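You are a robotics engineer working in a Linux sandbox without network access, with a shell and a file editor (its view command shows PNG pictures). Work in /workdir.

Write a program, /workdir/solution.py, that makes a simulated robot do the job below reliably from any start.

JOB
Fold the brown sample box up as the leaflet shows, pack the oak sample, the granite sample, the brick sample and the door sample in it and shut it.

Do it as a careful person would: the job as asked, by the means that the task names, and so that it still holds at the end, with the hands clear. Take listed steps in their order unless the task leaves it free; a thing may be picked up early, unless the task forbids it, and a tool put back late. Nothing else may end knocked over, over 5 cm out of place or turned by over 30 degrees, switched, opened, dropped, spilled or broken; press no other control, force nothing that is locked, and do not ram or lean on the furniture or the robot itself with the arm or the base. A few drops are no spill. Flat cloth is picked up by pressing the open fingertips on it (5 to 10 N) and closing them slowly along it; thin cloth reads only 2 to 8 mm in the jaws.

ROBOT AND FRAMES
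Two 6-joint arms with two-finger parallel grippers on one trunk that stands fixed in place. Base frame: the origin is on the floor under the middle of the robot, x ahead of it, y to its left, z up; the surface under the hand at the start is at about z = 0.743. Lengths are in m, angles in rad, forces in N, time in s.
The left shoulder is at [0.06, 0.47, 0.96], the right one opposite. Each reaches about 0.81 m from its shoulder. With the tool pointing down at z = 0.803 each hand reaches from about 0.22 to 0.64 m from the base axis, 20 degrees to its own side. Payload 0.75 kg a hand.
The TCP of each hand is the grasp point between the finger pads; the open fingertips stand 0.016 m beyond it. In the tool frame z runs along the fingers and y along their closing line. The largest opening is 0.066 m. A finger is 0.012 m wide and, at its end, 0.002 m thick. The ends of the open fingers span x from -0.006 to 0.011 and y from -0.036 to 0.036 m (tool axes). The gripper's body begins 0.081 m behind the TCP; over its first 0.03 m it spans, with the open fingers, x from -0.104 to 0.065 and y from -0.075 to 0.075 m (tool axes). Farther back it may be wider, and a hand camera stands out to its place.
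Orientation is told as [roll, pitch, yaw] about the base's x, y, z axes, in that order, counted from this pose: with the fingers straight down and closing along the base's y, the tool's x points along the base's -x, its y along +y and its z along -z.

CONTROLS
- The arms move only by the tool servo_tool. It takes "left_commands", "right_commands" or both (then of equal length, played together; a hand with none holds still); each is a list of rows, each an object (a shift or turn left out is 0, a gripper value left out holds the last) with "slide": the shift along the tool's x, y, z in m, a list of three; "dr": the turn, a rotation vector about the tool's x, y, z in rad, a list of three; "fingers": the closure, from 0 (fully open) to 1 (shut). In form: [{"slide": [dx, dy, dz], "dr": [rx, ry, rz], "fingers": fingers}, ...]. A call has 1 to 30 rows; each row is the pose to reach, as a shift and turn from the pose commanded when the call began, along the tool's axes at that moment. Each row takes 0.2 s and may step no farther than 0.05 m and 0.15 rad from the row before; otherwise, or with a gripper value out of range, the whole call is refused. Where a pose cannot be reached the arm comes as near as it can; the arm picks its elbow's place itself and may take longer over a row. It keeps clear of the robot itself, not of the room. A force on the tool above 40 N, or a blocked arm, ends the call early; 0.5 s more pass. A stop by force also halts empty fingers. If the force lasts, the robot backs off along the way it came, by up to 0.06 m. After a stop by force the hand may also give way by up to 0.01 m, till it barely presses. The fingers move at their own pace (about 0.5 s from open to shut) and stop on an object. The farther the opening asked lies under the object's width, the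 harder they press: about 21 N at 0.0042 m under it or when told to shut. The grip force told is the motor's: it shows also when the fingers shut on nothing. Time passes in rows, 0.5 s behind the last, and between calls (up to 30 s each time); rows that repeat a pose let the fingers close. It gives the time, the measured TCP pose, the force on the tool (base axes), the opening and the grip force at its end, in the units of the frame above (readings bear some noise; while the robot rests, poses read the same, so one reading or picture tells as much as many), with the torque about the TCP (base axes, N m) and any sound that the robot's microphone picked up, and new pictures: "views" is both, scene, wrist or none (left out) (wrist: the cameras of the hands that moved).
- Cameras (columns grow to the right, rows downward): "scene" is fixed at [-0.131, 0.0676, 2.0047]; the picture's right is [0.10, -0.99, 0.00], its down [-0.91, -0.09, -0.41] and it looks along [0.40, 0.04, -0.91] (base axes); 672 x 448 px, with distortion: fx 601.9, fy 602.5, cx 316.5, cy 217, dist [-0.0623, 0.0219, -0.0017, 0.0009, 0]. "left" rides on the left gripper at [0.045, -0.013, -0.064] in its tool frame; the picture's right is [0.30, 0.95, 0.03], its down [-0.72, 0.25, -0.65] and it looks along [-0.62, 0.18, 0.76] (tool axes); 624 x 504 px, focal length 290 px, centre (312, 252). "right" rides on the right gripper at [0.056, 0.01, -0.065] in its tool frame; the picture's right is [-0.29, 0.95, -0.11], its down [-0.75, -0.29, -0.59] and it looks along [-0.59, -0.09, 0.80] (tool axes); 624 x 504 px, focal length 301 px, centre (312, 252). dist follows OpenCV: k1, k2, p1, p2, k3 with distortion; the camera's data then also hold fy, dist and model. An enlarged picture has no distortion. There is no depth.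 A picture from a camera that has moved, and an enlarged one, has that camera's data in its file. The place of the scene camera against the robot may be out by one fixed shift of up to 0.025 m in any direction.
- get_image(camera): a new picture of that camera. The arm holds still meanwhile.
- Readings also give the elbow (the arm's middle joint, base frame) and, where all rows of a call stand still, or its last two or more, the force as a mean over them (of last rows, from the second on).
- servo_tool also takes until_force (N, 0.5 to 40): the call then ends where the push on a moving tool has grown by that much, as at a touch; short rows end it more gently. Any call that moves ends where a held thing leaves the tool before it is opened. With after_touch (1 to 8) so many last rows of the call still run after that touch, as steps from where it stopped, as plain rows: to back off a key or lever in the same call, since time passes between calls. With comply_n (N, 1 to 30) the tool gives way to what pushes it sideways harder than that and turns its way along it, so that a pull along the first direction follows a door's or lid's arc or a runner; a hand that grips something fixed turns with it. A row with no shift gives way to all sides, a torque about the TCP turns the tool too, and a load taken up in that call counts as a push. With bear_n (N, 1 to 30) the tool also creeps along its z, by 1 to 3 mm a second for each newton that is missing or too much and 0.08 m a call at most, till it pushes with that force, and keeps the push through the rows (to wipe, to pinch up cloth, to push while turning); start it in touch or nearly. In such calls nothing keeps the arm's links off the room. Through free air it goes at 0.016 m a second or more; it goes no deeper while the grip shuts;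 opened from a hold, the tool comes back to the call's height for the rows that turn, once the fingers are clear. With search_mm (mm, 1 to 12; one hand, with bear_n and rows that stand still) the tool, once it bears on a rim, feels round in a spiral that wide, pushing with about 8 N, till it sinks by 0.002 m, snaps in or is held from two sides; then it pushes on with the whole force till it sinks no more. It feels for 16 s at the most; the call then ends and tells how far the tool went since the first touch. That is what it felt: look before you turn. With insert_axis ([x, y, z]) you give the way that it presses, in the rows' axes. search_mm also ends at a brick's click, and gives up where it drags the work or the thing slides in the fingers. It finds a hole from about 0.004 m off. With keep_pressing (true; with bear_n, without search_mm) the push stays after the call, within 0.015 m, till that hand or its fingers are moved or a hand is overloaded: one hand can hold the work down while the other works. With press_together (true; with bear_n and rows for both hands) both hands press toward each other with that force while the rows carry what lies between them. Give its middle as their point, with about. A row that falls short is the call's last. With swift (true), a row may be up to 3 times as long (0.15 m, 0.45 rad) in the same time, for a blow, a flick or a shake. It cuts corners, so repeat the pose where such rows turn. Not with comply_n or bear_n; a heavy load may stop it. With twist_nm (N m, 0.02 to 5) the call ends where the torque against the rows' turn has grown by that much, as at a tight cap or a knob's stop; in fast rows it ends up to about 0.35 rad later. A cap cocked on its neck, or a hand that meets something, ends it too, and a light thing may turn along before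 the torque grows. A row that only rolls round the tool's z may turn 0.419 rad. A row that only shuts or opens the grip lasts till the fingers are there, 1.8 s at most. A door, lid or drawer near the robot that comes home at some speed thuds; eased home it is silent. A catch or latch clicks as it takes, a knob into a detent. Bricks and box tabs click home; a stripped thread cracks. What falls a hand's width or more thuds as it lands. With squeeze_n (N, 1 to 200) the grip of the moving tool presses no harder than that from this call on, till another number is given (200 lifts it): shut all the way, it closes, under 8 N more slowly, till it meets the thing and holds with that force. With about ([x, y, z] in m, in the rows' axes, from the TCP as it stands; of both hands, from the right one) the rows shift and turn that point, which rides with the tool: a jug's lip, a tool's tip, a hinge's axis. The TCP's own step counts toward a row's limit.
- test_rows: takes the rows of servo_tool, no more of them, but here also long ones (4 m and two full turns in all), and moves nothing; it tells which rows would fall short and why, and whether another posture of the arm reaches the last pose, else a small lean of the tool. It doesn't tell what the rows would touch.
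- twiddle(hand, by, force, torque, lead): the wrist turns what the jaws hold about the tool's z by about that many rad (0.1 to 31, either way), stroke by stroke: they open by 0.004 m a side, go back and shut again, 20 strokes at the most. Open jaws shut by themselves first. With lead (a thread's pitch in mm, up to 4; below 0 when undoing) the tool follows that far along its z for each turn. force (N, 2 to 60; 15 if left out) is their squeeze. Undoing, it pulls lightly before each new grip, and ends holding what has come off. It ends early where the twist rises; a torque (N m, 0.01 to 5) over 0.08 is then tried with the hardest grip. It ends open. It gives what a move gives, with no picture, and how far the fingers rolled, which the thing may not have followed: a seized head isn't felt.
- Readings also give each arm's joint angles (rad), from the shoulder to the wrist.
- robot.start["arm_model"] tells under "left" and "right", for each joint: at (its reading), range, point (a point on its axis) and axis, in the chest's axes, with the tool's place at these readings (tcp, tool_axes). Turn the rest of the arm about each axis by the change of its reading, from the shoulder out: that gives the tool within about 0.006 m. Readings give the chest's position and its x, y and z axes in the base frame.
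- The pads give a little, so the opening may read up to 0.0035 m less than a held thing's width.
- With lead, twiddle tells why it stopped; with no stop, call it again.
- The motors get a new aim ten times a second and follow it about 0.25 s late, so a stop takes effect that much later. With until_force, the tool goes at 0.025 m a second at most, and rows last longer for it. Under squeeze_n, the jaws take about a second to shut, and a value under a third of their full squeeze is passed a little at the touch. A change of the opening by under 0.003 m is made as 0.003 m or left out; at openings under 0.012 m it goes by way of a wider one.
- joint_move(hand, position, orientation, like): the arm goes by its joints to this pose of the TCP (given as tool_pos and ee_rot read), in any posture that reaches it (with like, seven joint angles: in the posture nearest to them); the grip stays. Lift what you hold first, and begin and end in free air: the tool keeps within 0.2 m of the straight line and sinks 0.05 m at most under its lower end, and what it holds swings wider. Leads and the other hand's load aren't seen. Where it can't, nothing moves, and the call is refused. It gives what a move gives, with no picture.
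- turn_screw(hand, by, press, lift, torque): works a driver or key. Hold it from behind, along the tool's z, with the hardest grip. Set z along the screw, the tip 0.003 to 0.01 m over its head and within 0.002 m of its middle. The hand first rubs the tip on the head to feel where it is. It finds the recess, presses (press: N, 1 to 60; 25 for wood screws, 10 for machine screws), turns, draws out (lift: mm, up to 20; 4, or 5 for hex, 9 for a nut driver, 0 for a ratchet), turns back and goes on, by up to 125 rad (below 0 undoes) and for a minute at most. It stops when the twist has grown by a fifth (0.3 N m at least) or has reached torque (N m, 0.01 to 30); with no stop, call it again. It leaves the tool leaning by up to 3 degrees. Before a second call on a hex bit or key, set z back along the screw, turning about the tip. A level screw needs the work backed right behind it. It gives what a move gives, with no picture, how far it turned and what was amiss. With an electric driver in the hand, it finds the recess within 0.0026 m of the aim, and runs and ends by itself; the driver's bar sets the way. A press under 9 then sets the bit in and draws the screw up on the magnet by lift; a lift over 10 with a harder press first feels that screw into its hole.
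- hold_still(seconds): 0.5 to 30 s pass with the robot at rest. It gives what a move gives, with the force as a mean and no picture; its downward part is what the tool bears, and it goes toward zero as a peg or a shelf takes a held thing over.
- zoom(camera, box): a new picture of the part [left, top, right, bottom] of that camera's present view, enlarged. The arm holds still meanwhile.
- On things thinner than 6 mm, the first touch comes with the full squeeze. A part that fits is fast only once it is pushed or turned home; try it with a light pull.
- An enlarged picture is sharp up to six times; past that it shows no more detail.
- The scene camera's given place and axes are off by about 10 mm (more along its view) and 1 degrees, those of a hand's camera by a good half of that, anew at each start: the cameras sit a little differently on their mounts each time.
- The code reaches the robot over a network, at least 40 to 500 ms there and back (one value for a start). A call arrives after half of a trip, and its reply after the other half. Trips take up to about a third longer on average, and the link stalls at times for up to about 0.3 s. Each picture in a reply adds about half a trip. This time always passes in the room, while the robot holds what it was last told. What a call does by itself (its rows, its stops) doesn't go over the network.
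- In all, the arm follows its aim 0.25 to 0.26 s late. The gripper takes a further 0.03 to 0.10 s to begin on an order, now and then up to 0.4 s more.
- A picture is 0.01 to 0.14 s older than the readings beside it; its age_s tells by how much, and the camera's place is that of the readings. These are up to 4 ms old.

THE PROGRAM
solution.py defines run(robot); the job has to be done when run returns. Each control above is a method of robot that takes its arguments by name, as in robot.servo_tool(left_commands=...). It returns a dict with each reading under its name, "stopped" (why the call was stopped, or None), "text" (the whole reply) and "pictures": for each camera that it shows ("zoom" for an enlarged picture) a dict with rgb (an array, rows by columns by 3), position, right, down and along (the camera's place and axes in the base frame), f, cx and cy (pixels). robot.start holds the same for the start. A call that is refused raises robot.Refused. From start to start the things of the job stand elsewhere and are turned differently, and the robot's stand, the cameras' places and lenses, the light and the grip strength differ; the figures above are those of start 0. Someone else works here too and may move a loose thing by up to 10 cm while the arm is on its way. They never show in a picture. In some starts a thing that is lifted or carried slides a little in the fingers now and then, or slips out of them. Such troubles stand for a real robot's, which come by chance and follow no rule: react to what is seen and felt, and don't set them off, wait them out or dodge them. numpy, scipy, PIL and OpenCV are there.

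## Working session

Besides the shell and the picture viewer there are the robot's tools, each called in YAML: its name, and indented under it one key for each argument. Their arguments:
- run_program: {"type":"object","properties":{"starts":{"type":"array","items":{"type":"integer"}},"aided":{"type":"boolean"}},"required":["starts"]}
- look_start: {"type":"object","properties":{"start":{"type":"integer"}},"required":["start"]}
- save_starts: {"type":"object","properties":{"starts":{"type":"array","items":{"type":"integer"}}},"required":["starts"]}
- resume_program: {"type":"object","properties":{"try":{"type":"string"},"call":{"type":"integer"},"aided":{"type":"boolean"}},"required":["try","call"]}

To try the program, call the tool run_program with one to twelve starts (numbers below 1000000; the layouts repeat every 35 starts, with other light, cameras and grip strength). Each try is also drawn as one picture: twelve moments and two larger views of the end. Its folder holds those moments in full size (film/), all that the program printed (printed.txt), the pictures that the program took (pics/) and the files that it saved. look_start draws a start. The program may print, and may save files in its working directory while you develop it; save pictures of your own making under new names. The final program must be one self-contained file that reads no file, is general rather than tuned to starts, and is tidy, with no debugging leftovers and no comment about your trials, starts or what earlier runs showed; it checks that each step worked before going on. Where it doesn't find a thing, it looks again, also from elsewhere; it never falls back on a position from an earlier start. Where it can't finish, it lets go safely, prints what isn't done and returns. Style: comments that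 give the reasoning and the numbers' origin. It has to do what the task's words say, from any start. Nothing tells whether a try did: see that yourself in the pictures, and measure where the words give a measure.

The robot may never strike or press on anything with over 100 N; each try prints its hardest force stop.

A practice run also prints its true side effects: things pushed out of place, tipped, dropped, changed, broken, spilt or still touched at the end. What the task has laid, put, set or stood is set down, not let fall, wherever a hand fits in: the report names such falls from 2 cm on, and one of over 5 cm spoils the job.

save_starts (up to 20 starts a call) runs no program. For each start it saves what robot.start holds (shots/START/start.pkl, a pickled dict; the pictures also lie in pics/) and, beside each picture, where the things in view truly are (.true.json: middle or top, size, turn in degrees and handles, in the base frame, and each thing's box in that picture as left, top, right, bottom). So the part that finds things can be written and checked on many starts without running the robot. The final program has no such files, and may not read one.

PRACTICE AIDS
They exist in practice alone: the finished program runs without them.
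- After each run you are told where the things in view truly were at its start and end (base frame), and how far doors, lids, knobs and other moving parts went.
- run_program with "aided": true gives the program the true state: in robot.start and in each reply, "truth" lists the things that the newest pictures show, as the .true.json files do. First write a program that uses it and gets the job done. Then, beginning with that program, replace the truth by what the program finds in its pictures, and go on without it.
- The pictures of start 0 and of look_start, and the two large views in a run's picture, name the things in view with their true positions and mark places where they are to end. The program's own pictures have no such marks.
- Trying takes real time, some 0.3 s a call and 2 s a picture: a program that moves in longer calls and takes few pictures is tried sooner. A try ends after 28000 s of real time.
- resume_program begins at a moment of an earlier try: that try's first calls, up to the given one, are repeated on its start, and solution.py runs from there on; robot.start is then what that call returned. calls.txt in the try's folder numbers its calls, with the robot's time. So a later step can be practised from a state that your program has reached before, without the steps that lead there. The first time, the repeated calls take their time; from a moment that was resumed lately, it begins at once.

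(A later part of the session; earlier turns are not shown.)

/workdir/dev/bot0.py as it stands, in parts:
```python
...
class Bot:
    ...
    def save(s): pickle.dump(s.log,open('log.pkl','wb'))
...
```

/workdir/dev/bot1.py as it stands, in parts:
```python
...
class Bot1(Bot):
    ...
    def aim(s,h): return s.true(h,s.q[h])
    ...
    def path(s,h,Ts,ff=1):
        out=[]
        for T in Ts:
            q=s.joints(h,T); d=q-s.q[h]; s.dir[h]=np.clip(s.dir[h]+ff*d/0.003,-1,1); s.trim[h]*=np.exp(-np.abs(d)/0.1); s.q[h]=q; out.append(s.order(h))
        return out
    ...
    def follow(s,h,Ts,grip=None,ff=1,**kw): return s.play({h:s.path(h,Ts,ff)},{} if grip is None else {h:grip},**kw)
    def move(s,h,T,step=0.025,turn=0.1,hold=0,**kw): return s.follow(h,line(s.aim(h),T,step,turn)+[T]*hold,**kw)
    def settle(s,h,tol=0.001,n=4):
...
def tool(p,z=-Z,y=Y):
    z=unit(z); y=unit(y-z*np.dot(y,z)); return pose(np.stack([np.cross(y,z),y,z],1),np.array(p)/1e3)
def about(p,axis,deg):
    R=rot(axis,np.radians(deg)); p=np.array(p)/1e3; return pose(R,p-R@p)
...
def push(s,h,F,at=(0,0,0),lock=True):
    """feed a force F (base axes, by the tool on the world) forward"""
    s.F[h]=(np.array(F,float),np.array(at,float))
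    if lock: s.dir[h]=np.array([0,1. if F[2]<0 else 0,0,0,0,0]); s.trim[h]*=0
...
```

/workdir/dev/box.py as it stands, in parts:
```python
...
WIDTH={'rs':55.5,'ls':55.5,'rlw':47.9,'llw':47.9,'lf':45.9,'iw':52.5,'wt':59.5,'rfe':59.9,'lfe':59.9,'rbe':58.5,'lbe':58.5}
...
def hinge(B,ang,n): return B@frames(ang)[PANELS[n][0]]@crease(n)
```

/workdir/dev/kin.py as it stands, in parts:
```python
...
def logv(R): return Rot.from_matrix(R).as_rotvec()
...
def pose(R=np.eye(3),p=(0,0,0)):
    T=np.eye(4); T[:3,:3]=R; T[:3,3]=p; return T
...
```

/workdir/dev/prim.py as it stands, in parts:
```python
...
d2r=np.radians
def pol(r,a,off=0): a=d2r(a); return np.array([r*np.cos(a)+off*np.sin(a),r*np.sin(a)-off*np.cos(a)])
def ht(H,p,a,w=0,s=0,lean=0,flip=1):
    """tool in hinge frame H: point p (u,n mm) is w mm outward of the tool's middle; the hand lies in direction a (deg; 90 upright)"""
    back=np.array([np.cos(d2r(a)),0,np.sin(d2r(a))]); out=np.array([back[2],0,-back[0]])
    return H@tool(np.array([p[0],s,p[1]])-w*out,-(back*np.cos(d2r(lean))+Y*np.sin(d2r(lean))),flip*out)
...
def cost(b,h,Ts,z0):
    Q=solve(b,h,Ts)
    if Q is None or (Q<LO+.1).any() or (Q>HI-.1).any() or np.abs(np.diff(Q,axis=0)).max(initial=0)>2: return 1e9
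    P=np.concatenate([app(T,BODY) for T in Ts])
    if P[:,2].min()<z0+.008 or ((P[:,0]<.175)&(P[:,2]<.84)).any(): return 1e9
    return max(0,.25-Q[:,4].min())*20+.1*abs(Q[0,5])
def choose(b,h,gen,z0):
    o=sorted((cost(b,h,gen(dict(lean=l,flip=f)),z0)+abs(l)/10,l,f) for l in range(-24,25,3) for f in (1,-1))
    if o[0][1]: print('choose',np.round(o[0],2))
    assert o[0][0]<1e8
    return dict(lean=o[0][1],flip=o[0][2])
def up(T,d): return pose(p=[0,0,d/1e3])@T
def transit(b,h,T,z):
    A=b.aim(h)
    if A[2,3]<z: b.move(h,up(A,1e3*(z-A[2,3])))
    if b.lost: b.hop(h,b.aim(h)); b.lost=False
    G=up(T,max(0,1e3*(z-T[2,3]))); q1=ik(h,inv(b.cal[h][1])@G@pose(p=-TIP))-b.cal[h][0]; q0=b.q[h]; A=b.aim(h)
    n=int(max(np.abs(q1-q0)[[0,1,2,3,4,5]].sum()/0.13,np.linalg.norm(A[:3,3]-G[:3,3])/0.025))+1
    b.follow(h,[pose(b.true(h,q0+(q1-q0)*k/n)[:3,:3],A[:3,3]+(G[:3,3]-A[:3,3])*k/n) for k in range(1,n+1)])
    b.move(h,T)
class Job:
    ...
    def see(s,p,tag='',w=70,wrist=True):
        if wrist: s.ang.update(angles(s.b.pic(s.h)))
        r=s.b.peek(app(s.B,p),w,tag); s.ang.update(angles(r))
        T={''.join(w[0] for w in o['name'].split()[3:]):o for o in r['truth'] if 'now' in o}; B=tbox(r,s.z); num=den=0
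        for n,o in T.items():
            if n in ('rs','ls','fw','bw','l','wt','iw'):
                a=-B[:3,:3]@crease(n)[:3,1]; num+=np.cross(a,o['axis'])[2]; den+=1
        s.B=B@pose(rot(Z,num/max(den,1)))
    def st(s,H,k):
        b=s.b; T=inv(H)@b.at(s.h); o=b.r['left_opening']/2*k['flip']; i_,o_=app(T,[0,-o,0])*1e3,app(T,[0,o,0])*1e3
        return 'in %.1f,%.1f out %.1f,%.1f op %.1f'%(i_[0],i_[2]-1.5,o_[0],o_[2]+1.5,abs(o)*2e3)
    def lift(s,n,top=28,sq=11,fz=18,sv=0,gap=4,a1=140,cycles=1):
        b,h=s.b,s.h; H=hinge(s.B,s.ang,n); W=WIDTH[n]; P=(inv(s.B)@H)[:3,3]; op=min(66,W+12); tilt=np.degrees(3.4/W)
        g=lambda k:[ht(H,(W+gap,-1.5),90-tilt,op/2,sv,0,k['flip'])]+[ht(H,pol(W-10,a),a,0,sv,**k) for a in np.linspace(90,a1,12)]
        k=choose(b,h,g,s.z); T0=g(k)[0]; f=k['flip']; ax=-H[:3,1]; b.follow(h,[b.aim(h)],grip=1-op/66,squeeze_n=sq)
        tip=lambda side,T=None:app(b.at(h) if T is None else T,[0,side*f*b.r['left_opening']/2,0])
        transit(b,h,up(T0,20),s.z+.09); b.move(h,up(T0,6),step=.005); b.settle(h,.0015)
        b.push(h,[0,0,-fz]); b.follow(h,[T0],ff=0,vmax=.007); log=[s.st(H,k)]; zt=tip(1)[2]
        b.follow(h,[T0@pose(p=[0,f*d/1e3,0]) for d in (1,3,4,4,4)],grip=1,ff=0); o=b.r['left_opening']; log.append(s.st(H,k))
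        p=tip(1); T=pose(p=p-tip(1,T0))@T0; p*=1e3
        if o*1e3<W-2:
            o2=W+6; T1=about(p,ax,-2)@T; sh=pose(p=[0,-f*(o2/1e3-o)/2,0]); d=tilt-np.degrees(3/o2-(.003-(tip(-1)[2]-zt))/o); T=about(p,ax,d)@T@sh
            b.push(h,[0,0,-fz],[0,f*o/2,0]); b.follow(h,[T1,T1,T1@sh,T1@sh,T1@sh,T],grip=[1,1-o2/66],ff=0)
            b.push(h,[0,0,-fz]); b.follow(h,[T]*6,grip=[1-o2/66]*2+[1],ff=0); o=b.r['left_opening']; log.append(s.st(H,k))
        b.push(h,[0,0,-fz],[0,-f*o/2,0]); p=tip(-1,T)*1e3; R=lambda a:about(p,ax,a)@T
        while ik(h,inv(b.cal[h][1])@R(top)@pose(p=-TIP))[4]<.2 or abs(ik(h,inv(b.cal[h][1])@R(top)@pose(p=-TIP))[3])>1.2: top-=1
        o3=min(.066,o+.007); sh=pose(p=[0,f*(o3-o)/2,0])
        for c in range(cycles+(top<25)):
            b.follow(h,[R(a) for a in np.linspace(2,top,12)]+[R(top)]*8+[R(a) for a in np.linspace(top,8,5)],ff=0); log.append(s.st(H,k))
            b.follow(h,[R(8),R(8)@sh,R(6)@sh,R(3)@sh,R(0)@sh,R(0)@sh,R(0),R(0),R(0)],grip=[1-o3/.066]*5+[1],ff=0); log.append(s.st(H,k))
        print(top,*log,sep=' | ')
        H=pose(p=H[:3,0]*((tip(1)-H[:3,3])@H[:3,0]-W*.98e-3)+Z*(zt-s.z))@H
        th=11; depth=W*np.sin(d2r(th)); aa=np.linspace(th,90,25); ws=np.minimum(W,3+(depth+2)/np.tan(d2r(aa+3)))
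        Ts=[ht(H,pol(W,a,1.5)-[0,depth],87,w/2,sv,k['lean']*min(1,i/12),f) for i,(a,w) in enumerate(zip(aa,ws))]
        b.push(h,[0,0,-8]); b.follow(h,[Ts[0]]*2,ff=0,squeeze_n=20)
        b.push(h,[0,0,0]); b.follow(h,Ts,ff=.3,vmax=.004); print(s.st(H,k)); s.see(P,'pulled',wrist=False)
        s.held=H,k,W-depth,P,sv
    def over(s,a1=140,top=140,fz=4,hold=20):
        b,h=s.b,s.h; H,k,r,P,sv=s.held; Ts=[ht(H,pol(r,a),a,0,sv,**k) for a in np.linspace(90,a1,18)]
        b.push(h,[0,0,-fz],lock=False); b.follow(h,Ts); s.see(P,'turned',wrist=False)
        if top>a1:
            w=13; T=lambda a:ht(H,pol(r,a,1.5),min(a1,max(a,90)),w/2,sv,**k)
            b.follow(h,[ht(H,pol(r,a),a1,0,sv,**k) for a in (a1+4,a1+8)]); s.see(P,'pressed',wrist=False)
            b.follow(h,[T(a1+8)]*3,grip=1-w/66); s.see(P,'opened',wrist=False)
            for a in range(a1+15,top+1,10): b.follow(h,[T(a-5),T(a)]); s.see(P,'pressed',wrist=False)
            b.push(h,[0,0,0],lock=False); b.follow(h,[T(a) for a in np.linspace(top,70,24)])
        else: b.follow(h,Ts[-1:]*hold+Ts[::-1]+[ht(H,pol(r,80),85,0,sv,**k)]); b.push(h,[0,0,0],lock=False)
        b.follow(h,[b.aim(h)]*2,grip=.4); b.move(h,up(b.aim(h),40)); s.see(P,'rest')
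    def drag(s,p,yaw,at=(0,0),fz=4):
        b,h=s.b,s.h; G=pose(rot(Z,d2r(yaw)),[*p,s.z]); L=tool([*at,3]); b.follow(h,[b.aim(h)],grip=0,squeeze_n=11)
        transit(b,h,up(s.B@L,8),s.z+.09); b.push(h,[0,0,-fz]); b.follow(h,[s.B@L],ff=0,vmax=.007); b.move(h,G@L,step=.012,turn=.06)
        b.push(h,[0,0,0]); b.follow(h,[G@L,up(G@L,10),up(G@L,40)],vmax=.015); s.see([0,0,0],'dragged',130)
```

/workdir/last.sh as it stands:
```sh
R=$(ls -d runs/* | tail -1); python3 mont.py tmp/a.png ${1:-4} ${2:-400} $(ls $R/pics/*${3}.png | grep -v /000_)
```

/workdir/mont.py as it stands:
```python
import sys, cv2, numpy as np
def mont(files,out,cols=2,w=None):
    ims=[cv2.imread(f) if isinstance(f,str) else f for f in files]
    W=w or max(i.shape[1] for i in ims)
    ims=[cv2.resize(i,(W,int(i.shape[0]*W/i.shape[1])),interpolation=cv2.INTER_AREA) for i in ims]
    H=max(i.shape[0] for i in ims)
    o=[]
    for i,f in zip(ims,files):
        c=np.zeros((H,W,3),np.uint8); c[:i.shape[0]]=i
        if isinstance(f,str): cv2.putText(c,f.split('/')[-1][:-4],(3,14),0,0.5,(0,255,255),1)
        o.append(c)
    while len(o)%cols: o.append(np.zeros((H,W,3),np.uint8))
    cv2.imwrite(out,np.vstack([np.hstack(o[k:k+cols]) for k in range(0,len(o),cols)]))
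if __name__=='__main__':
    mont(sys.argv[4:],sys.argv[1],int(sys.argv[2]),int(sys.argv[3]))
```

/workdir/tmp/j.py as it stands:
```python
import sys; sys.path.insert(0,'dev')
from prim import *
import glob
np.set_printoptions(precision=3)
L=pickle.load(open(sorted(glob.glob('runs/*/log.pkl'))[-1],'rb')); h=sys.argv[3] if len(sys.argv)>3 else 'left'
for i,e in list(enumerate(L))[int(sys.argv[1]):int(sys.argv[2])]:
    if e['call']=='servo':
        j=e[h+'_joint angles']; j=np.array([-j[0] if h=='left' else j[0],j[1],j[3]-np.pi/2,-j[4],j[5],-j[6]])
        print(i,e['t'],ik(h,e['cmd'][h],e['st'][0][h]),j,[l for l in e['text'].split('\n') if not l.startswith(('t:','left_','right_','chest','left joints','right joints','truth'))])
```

```bash
cd /workdir && head -24 runs/019_start11/printed.txt | cut -c1-260; python3 tmp/j.py 79 90
```

```text
4 2.7 start [0.407, 0.134, 0.733] 0.0 0 {} ([4.8, -2.8, -0.3], 0.0661, 0.1)
12 11.4 dragged [0.407, 0.157, 0.733] 0.0 0 {} ([0.6, -0.2, -2.7], 0.0661, 0.0)
STOP 33.9 stopped in row 1 (left hand): the force on the tool passed its limit at 55 N (the readings are from after the stop); the commanded pose is now the measured one []
28 | in -5.1,0.9 out 54.5,0.2 op 59.7 | in -3.9,1.1 out 48.1,0.2 op 52.2 | in -3.2,1.1 out 48.2,8.4 op 51.6 | in -3.2,1.4 out 55.5,9.7 op 58.9
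in -32.1,41.3 out 23.8,40.3 op 56.0
25 40.8 pulled [0.405, 0.156, 0.733] 0.0 0 {'llw': 9.9} ([-4.0, 0.5, 0.4], 0.056, 0.1)
27 45.2 turned [0.405, 0.156, 0.733] 0.0 0 {'llw': 9.9} ([-3.7, 1.1, 6.4], 0.0554, 0.1)
29 46.9 pressed [0.405, 0.156, 0.733] 0.0 0 {'llw': 9.9} ([-9.0, 1.1, 17.1], 0.0551, 0.0)
31 48.5 opened [0.406, 0.156, 0.733] 0.0 0 {'llw': 9.9} ([-4.2, 0.5, 2.0], 0.0162, 0.1)
33 49.7 pressed [0.406, 0.156, 0.733] 0.0 0 {'llw': 9.9} ([-4.0, 0.9, 2.6], 0.013, 0.1)
35 50.9 pressed [0.406, 0.156, 0.733] 0.0 0 {'llw': 9.9} ([-7.9, 1.3, 11.5], 0.0116, 0.0)
37 52.1 pressed [0.406, 0.156, 0.733] 0.0 0 {'llw': 9.9} ([-9.4, 2.9, 24.9], 0.0099, 0.0)
42 60.1 rest [0.381, 0.156, 0.733] -1.0 0 {'llw': 10.0} ([0.7, 1.1, -3.2], 0.0391, 0.1)
STOP 69.8 None ["left hand out of reach, approached as far as the arm can: row 2 (row 2: the arm would meet the robot's body; short by 0.005 m and 0.0 rad)"]
STOP 70.7 None ["left hand out of reach, approached as far as the arm can: row 1 (row 1: the arm would meet the robot's body; short by 0.016 m and 0.017 rad)"]
STOP 71.5 None ["left hand out of reach, approached as far as the arm can: row 1 (row 1: the arm would meet the robot's body; short by 0.026 m and 0.017 rad)"]
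STOP 72.3 None ["left hand out of reach, approached as far as the arm can: row 1 (row 1: the arm would meet the robot's body; short by 0.033 m and 0.017 rad)"]
STOP 73.2 None ["left hand out of reach, approached as far as the arm can: row 1 (row 1: the arm would meet the robot's body; short by 0.044 m and 0.017 rad)"]
settle 3 [-1.  -0.3  8.6]
STOP 74.0 None ["left hand out of reach, approached as far as the arm can: row 1 (row 1: the arm would meet the robot's body; short by 0.006 m and 0.017 rad)"]
STOP 74.8 None ["left hand out of reach, approached as far as the arm can: row 1 (row 1: the arm would meet the robot's body; short by 0.026 m and 0.035 rad)"]
STOP 75.7 None ["left hand out of reach, approached as far as the arm can: row 1 (row 1: the arm would meet the robot's body; short by 0.015 m and 0.07 rad)"]
STOP 77.5 None ["left hand out of reach, approached as far as the arm can: row 6 (row 6: the arm would meet the robot's body; short by 0.004 m and 0.07 rad)"]
28 | in -5.5,15.7 out 60.5,14.5 op 66.1 | in 0.5,14.2 out 56.4,13.8 op 56.0 | in 7.1,13.4 out 49.3,13.8 op 42.3 | in 8.3,0.5 out 71.5,6.7 op 63.2
79 108.5 [-0.582  0.954 -0.52  -0.119  1.154  0.988] [-0.579  0.962 -0.506 -0.117  1.155  0.99 ] ['stops so far: 1, the hardest at 55 N']
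80 109.5 [-0.586  0.954 -0.536 -0.119  1.162  0.982] [-0.583  0.963 -0.527 -0.117  1.166  0.984] ['stops so far: 1, the hardest at 55 N']
81 111.3 [-0.583  1.002 -0.508 -0.111  1.144  0.985] [-0.586  0.972 -0.522 -0.106  1.152  0.976] ['stops so far: 1, the hardest at 55 N']
82 112.9 [-0.579  1.016 -0.534 -0.111  1.158  0.989] [-0.578  0.986 -0.548 -0.108  1.154  0.995] ['stops so far: 1, the hardest at 55 N']
83 115.0 [-0.585  0.995 -0.489 -0.106  1.134  0.978] [-0.585  0.967 -0.51  -0.103  1.129  0.984] ['stops so far: 1, the hardest at 55 N']
84 121.6 [-0.585  0.994 -0.491 -0.103  1.124  0.981] [-0.583  0.965 -0.508 -0.105  1.127  0.988] ['stops so far: 1, the hardest at 55 N']
85 127.3 [-0.616  0.899 -0.313 -0.009  0.926  0.905] [-0.618  0.866 -0.32  -0.003  0.916  0.911] ['stops so far: 1, the hardest at 55 N']
86 134.8 [-0.585  0.992 -0.493 -0.099  1.112  0.984] [-0.583  0.965 -0.506 -0.106  1.126  0.991] ['stops so far: 1, the hardest at 55 N']
87 135.9 [-0.58   0.993 -0.542 -0.108  1.15   0.986] [-0.578  0.984 -0.546 -0.108  1.159  0.988] ['stops so far: 1, the hardest at 55 N']
88 142.6 [-0.611  0.779 -0.377 -0.112  1.147  0.956] [-0.607  0.817 -0.375 -0.11   1.148  0.962] ['stops so far: 1, the hardest at 55 N']
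```

```bash
cd /workdir && cat > solution.py <<'E'
import sys; sys.path.insert(0,'/workdir/dev')
from prim import *
import re
def run(robot):
    j=Job(robot); b,h=j.b,j.h; first=True
    def edge(y,z,R):
        nonlocal first
        Ts=[pose(R,[.38,y,.9]),pose(R,[.38,y,z])]+[pose(R,[x,y,z]) for x in np.arange(.33,.165,-.006)]
        rows=[{'slide':D[:3,3].tolist(),'dr':logv(D[:3,:3]).tolist()} for D in (inv(b.cmd[h])@T for T in Ts)]
        t=robot.test_rows(left_commands=rows)['text']
        if first: print(t[:500]); first=False
        m=re.search(r'rows? (\d+)',t)
        return '%d%s'%(Ts[int(m[1])-1][0,3]*1e3,'' if 'body' in t else '?') if m else 'ok'
    for name,R in (('x toward robot',DOWN),('y along x',rot(Z,-1.57)@DOWN),('y along x, tilt15 away',rot(Y,.26)@rot(Z,-1.57)@DOWN),('45',rot(Z,-.785)@DOWN),('135',rot(Z,-2.3)@DOWN)):
        print(name)
        for y in (.1,.3,.47,.6): print('  y',y,[edge(y,z,R) for z in (.71,.73,.75,.77,.79,.82,.85,.9)])
E
```

```text
(no output)
```

run_program:
  starts: [11]
  aided: true

```text
start 11: the program ran to its end; ended at 22 s after 164 calls; force stops 0; side effects: none; picture: runs/020_start11/film.png
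truly, at the start (base frame, m): brown sample box middle [0.407, 0.134, 0.733], turned 0.0 degrees; oak sample middle [0.626, -0.083, 0.742], turned 39.0 degrees; brown sample box inside top [0.407, 0.135, 0.734], turned 0.0 degrees; granite sample middle [0.425, -0.229, 0.742], turned -29.0 degrees; brick sample middle [0.386, -0.139, 0.741], turned -52.0 degrees; door sample middle [0.524, -0.229, 0.74], turned -112.0 degrees; brown sample box back wall middle [0.406, 0.243, 0.733], turned to -0.0 degrees (shut 90.0, open 0.0); brown sample box left side middle [0.282, 0.133, 0.733], turned to 0.0 degrees (shut 90.0, open 0.0); brown sample box left back ear middle [0.282, 0.241, 0.733], turned to 0.0 degrees (shut 90.0, open 0.0); brown sample box front wall middle [0.407, 0.024, 0.733], turned to -0.0 degrees (shut 90.0, open 0.0); brown sample box right side middle [0.531, 0.134, 0.733], turned to 0.0 degrees (shut 90.0, open 0.0); brown sample box right back ear middle [0.53, 0.241, 0.733], turned to 0.0 degrees (shut 90.0, open 0.0); brown sample box wall top middle [0.407, -0.007, 0.733], turned to -0.0 degrees (shut 90.0, open 0.0); brown sample box left front ear middle [0.283, 0.026, 0.733], turned to -0.0 degrees (shut 90.0, open 0.0); brown sample box lid middle [0.406, 0.347, 0.733], turned to 0.0 degrees (shut 90.0, open 0.0); brown sample box right front ear middle [0.531, 0.026, 0.733], turned to -0.0 degrees (shut 90.0, open 0.0)
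truly, at the end (base frame, m): brown sample box middle [0.407, 0.134, 0.733], turned 0.0 degrees; oak sample middle [0.626, -0.083, 0.742], turned 39.0 degrees; brown sample box inside top [0.407, 0.135, 0.734], turned 0.0 degrees; granite sample middle [0.425, -0.229, 0.742], turned -29.0 degrees; brick sample middle [0.386, -0.139, 0.741], turned -52.0 degrees; door sample middle [0.524, -0.229, 0.74], turned -112.0 degrees; brown sample box back wall middle [0.406, 0.243, 0.733], turned to -0.0 degrees (shut 90.0, open 0.0); brown sample box left back ear middle [0.282, 0.241, 0.733], turned to 0.0 degrees (shut 90.0, open 0.0); brown sample box left side middle [0.282, 0.133, 0.733], turned to 0.0 degrees (shut 90.0, open 0.0); brown sample box lid middle [0.406, 0.347, 0.733], turned to 0.0 degrees (shut 90.0, open 0.0); brown sample box right back ear middle [0.53, 0.241, 0.733], turned to 0.0 degrees (shut 90.0, open 0.0); brown sample box right side middle [0.531, 0.134, 0.733], turned to 0.0 degrees (shut 90.0, open 0.0); brown sample box left lid wing middle [0.293, 0.35, 0.733], turned to 0.0 degrees (shut 90.0, open 0.0); brown sample box front wall middle [0.407, 0.024, 0.733], turned to -0.0 degrees (shut 90.0, open 0.0); brown sample box left front ear middle [0.283, 0.026, 0.733], turned to -0.0 degrees (shut 90.0, open 0.0); brown sample box right lid wing middle [0.519, 0.351, 0.733], turned to 0.0 degrees (shut 90.0, open 0.0)
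truly, parts that move: brown sample box back wall turns from 90 (shut) to 0 (open) degrees: -0 at the start, -0 to -0 on the way, -0 at the end; brown sample box left side turns from 90 (shut) to 0 (open) degrees: 0 at the start, 0 to 0 on the way, 0 at the end; brown sample box left back ear turns from 90 (shut) to 0 (open) degrees: 0 at the start, 0 to 0 on the way, 0 at the end; brown sample box front wall turns from 90 (shut) to 0 (open) degrees: -0 at the start, -0 to -0 on the way, -0 at the end; brown sample box right side turns from 90 (shut) to 0 (open) degrees: 0 at the start, 0 to 0 on the way, 0 at the end; brown sample box right back ear turns from 90 (shut) to 0 (open) degrees: 0 at the start, 0 to 0 on the way, 0 at the end; brown sample box wall top turns from 90 (shut) to 0 (open) degrees: -0 at the start, -0 to -0 on the way, -0 at the end; brown sample box left front ear turns from 90 (shut) to 0 (open) degrees: -0 at the start, -0 to -0 on the way, -0 at the end
4 2.7 start [0.407, 0.134, 0.733] 0.0 0 {} ([4.8, -2.8, -0.3], 0.0661, 0.1)
x toward robot
left hand would fall short: row 18, 19, 20, 21, 22, 23, 24, 25, 26, 27, 28, 29, 30 (row 18: the arm would meet the robot's body; short by 0.003 m and 0.0 rad; no clear posture reaches the last pose from here)
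  y 0.1 ['239', '239', '239', '197', '197', '185', '179', 'ok']
  y 0.3 ['233', '233', '233', '197', '197', '185', '179', 'ok']
  y 0.47 ['239', '239', '233', '227', '221', '209', '185', '173']
  y 0.6 ['239', '239', '239', '197', '197', '185', '179', 'ok']
y along x
  y 0.1 ['245', '245', '245', '233', '233', '221', '209', 'ok']
  y 0.3 ['245', '245', '245', '233', '233', '221', '209', 'ok']
  y 0.47 ['245', '245', '245', '239', '239', '227', '215', '197']
  y 0.6 ['245', '245', '245', '233', '227', '221', '209', 'ok']
y along x, tilt15 away
  y 0.1 ['227', '227', '215', '215', '215', '215', 'ok', 'ok']
  y 0.3 ['227', '227', '221', '215', '215', '215', 'ok', 'ok']
  y 0.47 ['227', '227', '215', '215', '215', '215', '203', '191']
  y 0.6 ['227', '227', '215', '215', '215', '209', 'ok', 'ok']
45
  y 0.1 ['239', '239', '233', '233', '233', '215', '203', 'ok']
  y 0.3 ['239', '239', '233', '233', '233', '215', '203', 'ok']
  y 0.47 ['239', '239', '233', '233', '233', '221', '209', '191']
  y 0.6 ['239', '239', '233', '233', '233', '215', '203', 'ok']
135
  y 0.1 ['263', '257', '239', '233', '233', '215', '197', 'ok']
  y 0.3 ['263', '257', '239', '233', '233', '215', '197', 'ok']
  y 0.47 ['263', '257', '239', '239', '233', '227', '215', '185']
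  y 0.6 ['263', '257', '245', '239', '227', '191', '185?', '185?']
```

```bash
cd /workdir && python3 - <<'E'
s=open('dev/prim.py').read()
a=s.index("        o3=min(.066,o+.007)"); b=s.index("    def over(")
s=s[:a]+'''        def free(T):
            b.push(h,[0,0,-6],[0,-f*o/2,0]); b.follow(h,[T],ff=0,vmax=.015); o1=b.r['left_opening']; o3=min(.066,o1+.007)
            b.follow(h,[T,T]+[T@pose(p=[0,f*(o3-o)/2*x,0]) for x in (.5,1,1)],grip=[1-x/.066 for x in (o1,o1,(o1+o3)/2,o3)],ff=0); return pose(p=[0,f*(o3-o)/2,0])
        b.follow(h,[R(a) for a in np.linspace(2,top,12)]+[R(top)]*8+[R(a) for a in np.linspace(top,8,5)],ff=0); log.append(s.st(H,k)); assert b.r['left_opening']>.035,log
        sh=free(R(8)); T=about(p,H[:3,0],-k['lean'])@R(1)
        b.move(h,T@sh,turn=.04,ff=0); b.push(h,[0,0,-fz],[0,-f*o/2,0]); b.follow(h,[T@sh]*2+[T]*4,grip=1,ff=0,vmax=.01); log.append(s.st(H,k))
        b.follow(h,[R(a) for a in np.linspace(2,45,16)]+[R(45)]*10+[R(a) for a in np.linspace(45,18,6)],ff=0); log.append(s.st(H,k))
        free(R(18)); b.push(h,[0,0,0]); b.follow(h,[b.aim(h),up(b.aim(h),10)],vmax=.015); print(top,*log,sep=' | '); s.see(P,'rest',wrist=False)
        H=pose(p=Z*(zt-s.z))@hinge(s.B,s.ang,n)
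        th=s.ang[n]; depth=14; aa=np.linspace(th,90,20); ws=3+depth/np.tan(d2r(aa))
        Ts=[ht(H,pol(W,a,1.5)-[0,depth],90,w/2,sv,**k) for a,w in zip(aa,ws)]
        b.move(h,Ts[0],step=.005); b.follow(h,Ts[:1]*3+Ts+Ts[-1:]*2,grip=list(1-np.r_[ws[0]+8,ws[0]+2,ws[0],ws-3]/66),squeeze_n=200); print(s.st(H,k)); s.see(P,'pulled',wrist=False)
        s.held=H,k,W-depth,P,sv
'''+s[b:]
open('dev/prim.py','w').write(s)
E
cat > solution.py <<'E'
import sys; sys.path.insert(0,'/workdir/dev')
from prim import *
def run(robot):
    j=Job(robot); b,h=j.b,j.h
    try:
        j.drag((.41,.25),0,fz=12)
        j.lift('llw'); j.over(top=175)
        j.lift('ls'); j.over(top=165)
        j.lift('rs'); j.over()
    finally: j.b.save()
E
```

```text
(no output)
```

run_program:
  starts: [11]
  aided: true

```text
start 11: the program ran to its end; ended at 207 s after 118 calls; force stops 1, the hardest at 42 N; side effects: none; picture: runs/021_start11/film.png
truly, at the start (base frame, m): brown sample box middle [0.407, 0.134, 0.733], turned 0.0 degrees; oak sample middle [0.626, -0.083, 0.742], turned 39.0 degrees; brown sample box inside top [0.407, 0.135, 0.734], turned 0.0 degrees; granite sample middle [0.425, -0.229, 0.742], turned -29.0 degrees; brick sample middle [0.386, -0.139, 0.741], turned -52.0 degrees; door sample middle [0.524, -0.229, 0.74], turned -112.0 degrees; brown sample box back wall middle [0.406, 0.243, 0.733], turned to -0.0 degrees (shut 90.0, open 0.0); brown sample box left side middle [0.282, 0.133, 0.733], turned to 0.0 degrees (shut 90.0, open 0.0); brown sample box left back ear middle [0.282, 0.241, 0.733], turned to 0.0 degrees (shut 90.0, open 0.0); brown sample box front wall middle [0.407, 0.024, 0.733], turned to -0.0 degrees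 (shut 90.0, open 0.0); brown sample box right side middle [0.531, 0.134, 0.733], turned to 0.0 degrees (shut 90.0, open 0.0); brown sample box right back ear middle [0.53, 0.241, 0.733], turned to 0.0 degrees (shut 90.0, open 0.0); brown sample box wall top middle [0.407, -0.007, 0.733], turned to -0.0 degrees (shut 90.0, open 0.0); brown sample box left front ear middle [0.283, 0.026, 0.733], turned to -0.0 degrees (shut 90.0, open 0.0); brown sample box lid middle [0.406, 0.347, 0.733], turned to 0.0 degrees (shut 90.0, open 0.0); brown sample box right front ear middle [0.531, 0.026, 0.733], turned to -0.0 degrees (shut 90.0, open 0.0)
truly, at the end (base frame, m): brown sample box middle [0.411, 0.193, 0.733], turned -3.0 degrees; oak sample middle [0.626, -0.083, 0.742], turned 39.0 degrees; brown sample box inside top [0.411, 0.194, 0.734], turned -3.0 degrees; granite sample middle [0.425, -0.229, 0.742], turned -29.0 degrees; brick sample middle [0.386, -0.139, 0.741], turned -52.0 degrees; door sample middle [0.524, -0.229, 0.74], turned -112.0 degrees; brown sample box right side middle [0.512, 0.187, 0.76], turned to 80.2 degrees (shut 90.0, open 0.0); brown sample box right back ear middle [0.519, 0.294, 0.76], turned to -1.2 degrees (shut 90.0, open 0.0); brown sample box right front ear middle [0.506, 0.079, 0.76], turned to -1.2 degrees (shut 90.0, open 0.0); brown sample box back wall middle [0.417, 0.302, 0.733], turned to 0.0 degrees (shut 90.0, open 0.0); brown sample box front wall middle [0.404, 0.083, 0.733], turned to 0.3 degrees (shut 90.0, open 0.0); brown sample box wall top middle [0.403, 0.053, 0.733], turned to 0.1 degrees (shut 90.0, open 0.0); brown sample box left side middle [0.306, 0.199, 0.759], turned to 72.6 degrees (shut 90.0,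 open 0.0); brown sample box inner wall middle [0.401, 0.022, 0.733], turned to 0.1 degrees (shut 90.0, open 0.0); brown sample box right lid wing middle [0.537, 0.402, 0.733], turned to 1.0 degrees (shut 90.0, open 0.0); brown sample box left back ear middle [0.309, 0.306, 0.758], turned to -8.2 degrees (shut 90.0, open 0.0)
truly, parts that move: brown sample box back wall turns from 90 (shut) to 0 (open) degrees: -0 at the start, -0.1 to -0 on the way, 0 at the end; brown sample box left side turns from 90 (shut) to 0 (open) degrees: 0 at the start, 0 to 147.2 on the way, 72.6 at the end; brown sample box left back ear turns from 90 (shut) to 0 (open) degrees: 0 at the start, -23.7 to 1 on the way, -8.2 at the end; brown sample box front wall turns from 90 (shut) to 0 (open) degrees: -0 at the start, -0 to 0.3 on the way, 0.3 at the end; brown sample box right side turns from 90 (shut) to 0 (open) degrees: 0 at the start, 0 to 138.4 on the way, 80.2 at the end; brown sample box right back ear turns from 90 (shut) to 0 (open) degrees: 0 at the start, -3.4 to 1 on the way, -1.2 at the end; brown sample box wall top turns from 90 (shut) to 0 (open) degrees: -0 at the start, -0 to 0.1 on the way, 0.1 at the end; brown sample box left front ear turns from 90 (shut) to 0 (open) degrees: -0 at the start, -23.5 to 0.6 on the way, -8.1 at the end
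d [0.42, 0.202, 0.733] -1.0 0 {'llw': 138.9} ([-3.8, 0.2, 7.7], 0.0017, 33.2)
37 62.6 pressed [0.42, 0.202, 0.733] -1.0 0 {'llw': 140.7} ([-5.1, 0.8, 11.3], 0.002, 32.5)
39 64.0 opened [0.42, 0.202, 0.733] -1.0 0 {'llw': 143.1} ([-4.7, -0.5, 5.6], 0.0133, 1.5)
41 65.2 pressed [0.42, 0.202, 0.733] -1.0 0 {'llw': 151.0} ([-5.2, -0.4, 6.5], 0.0133, 1.5)
43 66.4 pressed [0.42, 0.202, 0.733] -1.0 0 {'llw': 159.3} ([-8.8, 1.7, 12.0], 0.0125, 0.0)
45 67.6 pressed [0.421, 0.202, 0.733] -1.0 0 {'llw': 163.4} ([-9.7, 1.1, 23.4], 0.0107, 0.0)
50 75.5 rest [0.403, 0.195, 0.733] -4.0 0 {'llw': 86.8} ([-0.5, 0.3, -2.7], 0.04, 0.1)
28 | in -4.1,0.3 out 61.3,-0.1 op 65.5 | in -3.2,0.4 out 54.6,-0.3 op 58.0 | in -3.3,0.5 out 53.8,8.6 op 57.4 | in -3.3,0.4 out 53.7,0.7 op 57.1 | in 0.9,0.3 out 50.8,17.6 op 51.9
69 111.2 rest [0.404, 0.195, 0.733] -4.0 0 {'ls': 25.3, 'llw': 86.8} ([2.3, -2.3, -1.7], 0.0589, 0.1)
in -0.6,40.5 out 1.4,43.5 op 2.0
72 118.5 pulled [0.405, 0.195, 0.733] -3.0 0 {'ls': 88.7, 'llw': 86.8} ([-3.2, 3.5, 0.7], 0.002, 32.8)
74 123.0 turned [0.405, 0.195, 0.733] -3.0 0 {'ls': 139.2, 'lfe': -3.9, 'lbe': -4.0} ([-7.7, 5.2, 10.7], 0.0017, 33.0)
76 124.2 pressed [0.405, 0.195, 0.733] -3.0 0 {'ls': 141.7, 'lfe': -9.6, 'lbe': -9.7} ([-9.1, 6.4, 15.9], 0.002, 32.8)
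78 125.6 opened [0.405, 0.195, 0.733] -3.0 0 {'ls': 142.3, 'lfe': -12.1, 'lbe': -12.3} ([-7.8, 4.6, 12.9], 0.0145, 4.9)
80 126.8 pressed [0.41, 0.194, 0.733] -3.0 0 {'ls': 144.1, 'lfe': -16.0, 'lbe': -16.1} ([-8.9, 5.0, 16.6], 0.0151, 7.6)
82 128.6 pressed [0.41, 0.194, 0.733] -3.0 0 {'ls': 147.2, 'lfe': -23.5, 'lbe': -23.7} ([-9.2, 4.7, 21.9], 0.0157, 9.2)
87 136.5 rest [0.412, 0.194, 0.733] -4.0 0 {'ls': 72.6, 'lfe': -8.1, 'lbe': -8.2, 'llw': 86.8} ([-0.4, 0.0, -3.0], 0.0397, 0.1)
28 | in -6.6,1.4 out 58.0,0.6 op 64.7 | in 8.7,0.1 out 57.6,0.5 op 49.0 | in -3.1,0.4 out 57.4,0.8 op 60.6 | in -1.3,0.5 out 56.0,10.3 op 57.7 | in 0.8,0.1 out 53.9,2.0 op 53.1 | in 0.9,1.2 out 50.2,19.5 op 51.6
107 183.6 rest [0.41, 0.194, 0.733] -4.0 0 {'rs': 25.1, 'ls': 72.6} ([3.8, -3.5, -3.2], 0.0589, 0.0)
in 1.0,40.9 out 3.0,43.9 op 2.0
110 190.9 pulled [0.411, 0.191, 0.733] -3.0 0 {'rs': 88.6, 'ls': 72.6, 'lbe': -8.2} ([4.7, -1.1, -1.5], 0.002, 33.3)
112 195.3 turned [0.411, 0.191, 0.733] -3.0 0 {'rs': 138.4, 'rbe': -3.4, 'rfe': -3.4, 'ls': 72.6, 'lbe': -8.2, 'lfe': -8.1} ([1.1, -1.0, 8.8], 0.002, 33.2)
118 206.7 rest [0.411, 0.193, 0.733] -3.0 0 {'rs': 80.2, 'ls': 72.6, 'lbe': -8.2} ([-0.8, 0.3, -3.2], 0.04, 0.1)
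```

```bash
cd /workdir && cat >> dev/prim.py <<'E'
    def ear(s,n,top=155,r=33,depth=14,fz=2,hold=15):
        b,h=s.b,s.h; H=hinge(s.B,s.ang,n); th=s.ang.get(n,0); sg=np.sign(H[2,1]); P=(inv(s.B)@H)[:3,3]
        T=lambda a,f:H@pose(rot(Y,-d2r(a)))@tool([r,sg*(25-depth),0],-sg*Y,f*Z)
        f=min((1,-1),key=lambda f:cost(b,h,[T(a,f) for a in np.linspace(th,top,12)],s.z)); b.follow(h,[b.aim(h)],grip=.6)
        transit(b,h,up(T(th,f),30),s.z+.09); b.move(h,T(th,f),step=.008); b.settle(h,.002); b.follow(h,[b.aim(h)]*3,grip=1); b.push(h,[0,0,-fz],lock=False)
        b.follow(h,[T(a,f) for a in np.linspace(th,90,16)]); s.see(P,'half '+n,wrist=False)
        b.follow(h,[T(a,f) for a in np.linspace(95,top,12)]+[T(top,f)]*hold); s.see(P,'turned',wrist=False)
        b.push(h,[0,0,0],lock=False); b.follow(h,[T(a,f) for a in np.linspace(top,105,9)]); b.follow(h,[b.aim(h)]*2,grip=.5); b.move(h,up(b.aim(h),40)); s.see(P,'rest')
E
cat > solution.py <<'E'
import sys; sys.path.insert(0,'/workdir/dev')
from prim import *
def run(robot):
    j=Job(robot); b,h=j.b,j.h
    try:
        j.ang.update(lfe=-8,lbe=-8)
        j.ear('rfe'); j.ear('lfe',fz=6)
    finally: j.b.save()
E
```

```text
(no output)
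```

resume_program:
  try: "021_start11"
  call: 117
  aided: true

```text
start 11: the program crashed; ended at 209 s after 4 calls; force stops 1, the hardest at 42 N; side effects: none; picture: runs/022_start11/film.png
truly, at the start (base frame, m): brown sample box middle [0.407, 0.134, 0.733], turned 0.0 degrees; oak sample middle [0.626, -0.083, 0.742], turned 39.0 degrees; brown sample box inside top [0.407, 0.135, 0.734], turned 0.0 degrees; granite sample middle [0.425, -0.229, 0.742], turned -29.0 degrees; brick sample middle [0.386, -0.139, 0.741], turned -52.0 degrees; door sample middle [0.524, -0.229, 0.74], turned -112.0 degrees; brown sample box back wall middle [0.406, 0.243, 0.733], turned to -0.0 degrees (shut 90.0, open 0.0); brown sample box left side middle [0.282, 0.133, 0.733], turned to 0.0 degrees (shut 90.0, open 0.0); brown sample box left back ear middle [0.282, 0.241, 0.733], turned to 0.0 degrees (shut 90.0, open 0.0); brown sample box front wall middle [0.407, 0.024, 0.733], turned to -0.0 degrees (shut 90.0, open 0.0); brown sample box right side middle [0.531, 0.134, 0.733], turned to 0.0 degrees (shut 90.0, open 0.0); brown sample box right back ear middle [0.53, 0.241, 0.733], turned to 0.0 degrees (shut 90.0, open 0.0); brown sample box wall top middle [0.407, -0.007, 0.733], turned to -0.0 degrees (shut 90.0, open 0.0); brown sample box left front ear middle [0.283, 0.026, 0.733], turned to -0.0 degrees (shut 90.0, open 0.0); brown sample box lid middle [0.406, 0.347, 0.733], turned to 0.0 degrees (shut 90.0, open 0.0); brown sample box right front ear middle [0.531, 0.026, 0.733], turned to -0.0 degrees (shut 90.0, open 0.0)
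truly, at the end (base frame, m): brown sample box middle [0.411, 0.193, 0.733], turned -3.0 degrees; oak sample middle [0.626, -0.083, 0.742], turned 39.0 degrees; brown sample box inside top [0.411, 0.194, 0.734], turned -3.0 degrees; granite sample middle [0.425, -0.229, 0.742], turned -29.0 degrees; brick sample middle [0.386, -0.139, 0.741], turned -52.0 degrees; door sample middle [0.524, -0.229, 0.74], turned -112.0 degrees; brown sample box right side middle [0.512, 0.187, 0.76], turned to 80.2 degrees (shut 90.0, open 0.0); brown sample box right back ear middle [0.519, 0.294, 0.76], turned to -1.2 degrees (shut 90.0, open 0.0); brown sample box right front ear middle [0.506, 0.079, 0.76], turned to -1.2 degrees (shut 90.0, open 0.0); brown sample box back wall middle [0.417, 0.302, 0.733], turned to 0.0 degrees (shut 90.0, open 0.0); brown sample box front wall middle [0.404, 0.083, 0.733], turned to 0.3 degrees (shut 90.0, open 0.0); brown sample box wall top middle [0.403, 0.053, 0.733], turned to 0.1 degrees (shut 90.0, open 0.0); brown sample box left side middle [0.306, 0.199, 0.759], turned to 72.6 degrees (shut 90.0, open 0.0); brown sample box inner wall middle [0.401, 0.022, 0.733], turned to 0.1 degrees (shut 90.0, open 0.0); brown sample box right lid wing middle [0.537, 0.402, 0.733], turned to 1.0 degrees (shut 90.0, open 0.0); brown sample box left back ear middle [0.309, 0.306, 0.758], turned to -8.2 degrees (shut 90.0, open 0.0)
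truly, parts that move: brown sample box back wall turns from 90 (shut) to 0 (open) degrees: -0 at the start, -0.1 to -0 on the way, 0 at the end; brown sample box left side turns from 90 (shut) to 0 (open) degrees: 0 at the start, 0 to 147.2 on the way, 72.6 at the end; brown sample box left back ear turns from 90 (shut) to 0 (open) degrees: 0 at the start, -23.7 to 1 on the way, -8.2 at the end; brown sample box front wall turns from 90 (shut) to 0 (open) degrees: -0 at the start, -0 to 0.3 on the way, 0.3 at the end; brown sample box right side turns from 90 (shut) to 0 (open) degrees: 0 at the start, 0 to 138.4 on the way, 80.2 at the end; brown sample box right back ear turns from 90 (shut) to 0 (open) degrees: 0 at the start, -3.4 to 1 on the way, -1.2 at the end; brown sample box wall top turns from 90 (shut) to 0 (open) degrees: -0 at the start, -0 to 0.1 on the way, 0.1 at the end; brown sample box left front ear turns from 90 (shut) to 0 (open) degrees: -0 at the start, -23.5 to 0.6 on the way, -8.1 at the end
2 206.8 start [0.411, 0.193, 0.733] -3.0 0 {'rs': 80.2, 'ls': 72.6, 'lbe': -8.2} ([1.3, -0.9, -2.8], 0.04, 0.1)
Traceback (most recent call last):
  File "solution.py", line 7, in run
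    j.ear('rfe'); j.ear('lfe',fz=6)
    ~~~~~^^^^^^^
  File "/workdir/dev/prim.py", line 96, in ear
    transit(b,h,up(T(th,f),30),s.z+.09); b.move(h,T(th,f),step=.008); b.settle(h,.002); b.follow(h,[b.aim(h)]*3,grip=1); b.push(h,[0,0,-fz],lock=False)
    ~~~~~~~^^^^^^^^^^^^^^^^^^^^^^^^^^^^
  File "/workdir/dev/prim.py", line 29, in transit
    G=up(T,max(0,1e3*(z-T[2,3]))); q1=ik(h,inv(b.cal[h][1])@G@pose(p=-TIP))-b.cal[h][0]; q0=b.q[h]; A=b.aim(h)
                                      ~~~~~~~~~~~~~~~~~~~~~~~~~~~~~~~~~~~~~^~~~~~~~~~~~
TypeError: unsupported operand type(s) for -: 'NoneType' and 'float'
```

```bash
cd /workdir && sh last.sh 4 400 zoom
```

```text
(no output)
```

View /workdir/tmp/a.png

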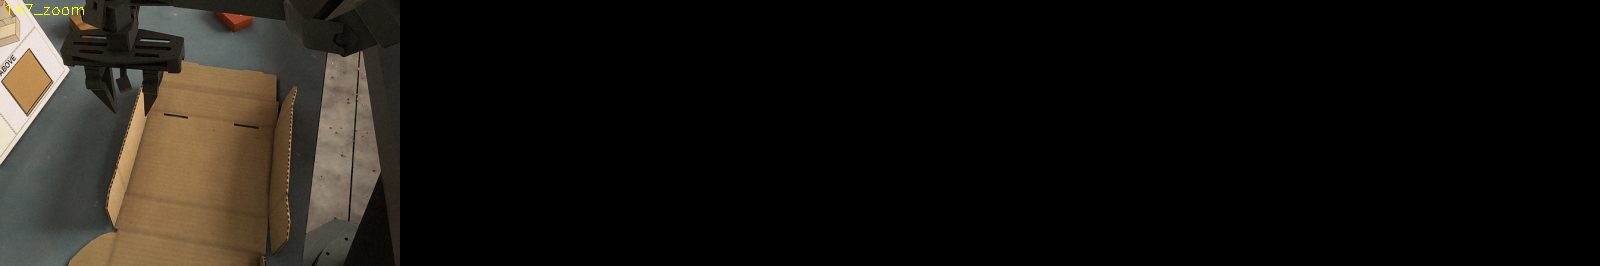

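```bash
cd /workdir && cat >> dev/prim.py <<'E'
    def carry(s,n,p,yaw,sv=0,depth=20):
        b,h=s.b,s.h; H=hinge(s.B,s.ang,n); th=s.ang[n]; G=pose(rot(Z,d2r(yaw)),[*p,s.z])@inv(s.B)
        g=lambda k:[M@ht(H,pol(WIDTH[n]-depth,th),th+5,0,sv,**k) for M in (np.eye(4),G)]
        A,B=g(choose(b,h,g,s.z)); b.follow(h,[b.aim(h)],grip=.5); transit(b,h,up(A,35),s.z+.09); b.move(h,A,step=.008); b.follow(h,[A]*3,grip=1)
        b.move(h,B,step=.012,turn=.06); b.follow(h,[B]*2,grip=.5); b.move(h,up(B,45)); s.see([0,0,0],'carried',130)
E
cat > solution.py <<'E'
import sys; sys.path.insert(0,'/workdir/dev')
from prim import *
def run(robot):
    j=Job(robot); b,h=j.b,j.h
    try:
        j.ang.update(lfe=-8,lbe=-8); j.carry('rs',(.39,.31),0,sv=40)
        j.ear('rfe'); j.ear('lfe',fz=6)
    finally: j.b.save()
E
```

```text
(no output)
```

resume_program:
  try: "021_start11"
  call: 117
  aided: true

```text
start 11: the program ran to its end; ended at 280 s after 47 calls; force stops 0; side effects: none; picture: runs/023_start11/film.png
truly, at the start (base frame, m): brown sample box middle [0.407, 0.134, 0.733], turned 0.0 degrees; oak sample middle [0.626, -0.083, 0.742], turned 39.0 degrees; brown sample box inside top [0.407, 0.135, 0.734], turned 0.0 degrees; granite sample middle [0.425, -0.229, 0.742], turned -29.0 degrees; brick sample middle [0.386, -0.139, 0.741], turned -52.0 degrees; door sample middle [0.524, -0.229, 0.74], turned -112.0 degrees; brown sample box back wall middle [0.406, 0.243, 0.733], turned to -0.0 degrees (shut 90.0, open 0.0); brown sample box left side middle [0.282, 0.133, 0.733], turned to 0.0 degrees (shut 90.0, open 0.0); brown sample box left back ear middle [0.282, 0.241, 0.733], turned to 0.0 degrees (shut 90.0, open 0.0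); brown sample box front wall middle [0.407, 0.024, 0.733], turned to -0.0 degrees (shut 90.0, open 0.0); brown sample box right side middle [0.531, 0.134, 0.733], turned to 0.0 degrees (shut 90.0, open 0.0); brown sample box right back ear middle [0.53, 0.241, 0.733], turned to 0.0 degrees (shut 90.0, open 0.0); brown sample box wall top middle [0.407, -0.007, 0.733], turned to -0.0 degrees (shut 90.0, open 0.0); brown sample box left front ear middle [0.283, 0.026, 0.733], turned to -0.0 degrees (shut 90.0, open 0.0); brown sample box lid middle [0.406, 0.347, 0.733], turned to 0.0 degrees (shut 90.0, open 0.0); brown sample box right front ear middle [0.531, 0.026, 0.733], turned to -0.0 degrees (shut 90.0, open 0.0)
truly, at the end (base frame, m): brown sample box middle [0.396, 0.312, 0.733], turned 0.0 degrees; oak sample middle [0.626, -0.083, 0.742], turned 39.0 degrees; brown sample box inside top [0.396, 0.313, 0.734], turned 0.0 degrees; granite sample middle [0.425, -0.229, 0.742], turned -29.0 degrees; brick sample middle [0.386, -0.139, 0.741], turned -52.0 degrees; door sample middle [0.524, -0.229, 0.74], turned -112.0 degrees; brown sample box left front ear middle [0.319, 0.232, 0.768], turned to 87.3 degrees (shut 90.0, open 0.0); brown sample box left side middle [0.291, 0.312, 0.759], turned to 72.8 degrees (shut 90.0, open 0.0); brown sample box front wall middle [0.396, 0.202, 0.733], turned to 0.0 degrees (shut 90.0, open 0.0); brown sample box wall top middle [0.396, 0.171, 0.733], turned to 0.1 degrees (shut 90.0, open 0.0); brown sample box inner wall middle [0.395, 0.141, 0.733], turned to 0.1 degrees (shut 90.0, open 0.0); brown sample box right front ear middle [0.468, 0.231, 0.765], turned to 86.4 degrees (shut 90.0, open 0.0); brown sample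 box left back ear middle [0.288, 0.419, 0.758], turned to -8.2 degrees (shut 90.0, open 0.0); brown sample box right side middle [0.497, 0.311, 0.76], turned to 79.8 degrees (shut 90.0, open 0.0); brown sample box back wall middle [0.396, 0.421, 0.733], turned to -0.0 degrees (shut 90.0, open 0.0); brown sample box right back ear middle [0.498, 0.419, 0.76], turned to -1.2 degrees (shut 90.0, open 0.0)
truly, parts that move: brown sample box back wall turns from 90 (shut) to 0 (open) degrees: -0 at the start, -0.1 to 0.2 on the way, -0 at the end; brown sample box left side turns from 90 (shut) to 0 (open) degrees: 0 at the start, 0 to 73.4 on the way, 72.8 at the end; brown sample box left back ear turns from 90 (shut) to 0 (open) degrees: 0 at the start, -8.2 to 0 on the way, -8.2 at the end; brown sample box front wall turns from 90 (shut) to 0 (open) degrees: -0 at the start, -0 to 0.3 on the way, 0 at the end; brown sample box right side turns from 90 (shut) to 0 (open) degrees: 0 at the start, 0 to 84.6 on the way, 79.8 at the end; brown sample box right back ear turns from 90 (shut) to 0 (open) degrees: 0 at the start, -1.2 to 0 on the way, -1.2 at the end; brown sample box wall top turns from 90 (shut) to 0 (open) degrees: -0 at the start, -0 to 0.1 on the way, 0.1 at the end; brown sample box left front ear turns from 90 (shut) to 0 (open) degrees: -0 at the start, -8.1 to 153.1 on the way, 87.3 at the end
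2 206.8 start [0.411, 0.193, 0.733] -3.0 0 {'rs': 80.2, 'ls': 72.6, 'lbe': -8.2} ([0.5, -0.7, -2.4], 0.04, 0.1)
13 219.5 carried [0.393, 0.303, 0.733] 1.0 0 {'rs': 80.2, 'ls': 72.6, 'lbe': -8.2} ([-0.4, -0.5, -3.2], 0.0328, 0.1)
23 239.1 half rfe [0.396, 0.308, 0.733] -2.0 0 {'rfe': 86.9, 'rs': 80.0, 'lfe': -8.1, 'ls': 72.6, 'lbe': -8.2} ([6.7, -3.5, -1.5], 0.0017, 32.5)
25 245.4 turned [0.397, 0.309, 0.733] -2.0 0 {'rfe': 152.0, 'rs': 80.2, 'ls': 72.6, 'lfe': -8.1, 'lbe': -8.2} ([-6.1, 0.9, 2.6], 0.0017, 32.9)
30 250.3 rest [0.398, 0.308, 0.733] -2.0 0 {'rfe': 86.6, 'rs': 79.8, 'lfe': -8.1, 'ls': 72.6, 'lbe': -8.2} ([0.1, 0.2, -3.1], 0.0328, 0.0)
40 268.5 half lfe [0.394, 0.312, 0.733] -1.0 0 {'lfe': 88.8, 'ls': 73.1, 'rfe': 86.4, 'lbe': -8.2, 'rs': 79.8} ([1.4, -4.4, 2.7], 0.0017, 33.0)
42 274.7 turned [0.394, 0.312, 0.733] -1.0 0 {'lfe': 153.1, 'ls': 73.4, 'lbe': -8.2, 'rfe': 86.4, 'rs': 79.8} ([-0.3, -0.7, 5.9], 0.0017, 32.3)
47 279.6 rest [0.396, 0.312, 0.733] 0.0 0 {'lfe': 87.3, 'ls': 72.8, 'rfe': 86.4, 'lbe': -8.2, 'rs': 79.8} ([-0.3, 0.6, -3.7], 0.0328, 0.1)
```

```bash
cd /workdir && sh last.sh 4 400 zoom
```

```text
(no output)
```

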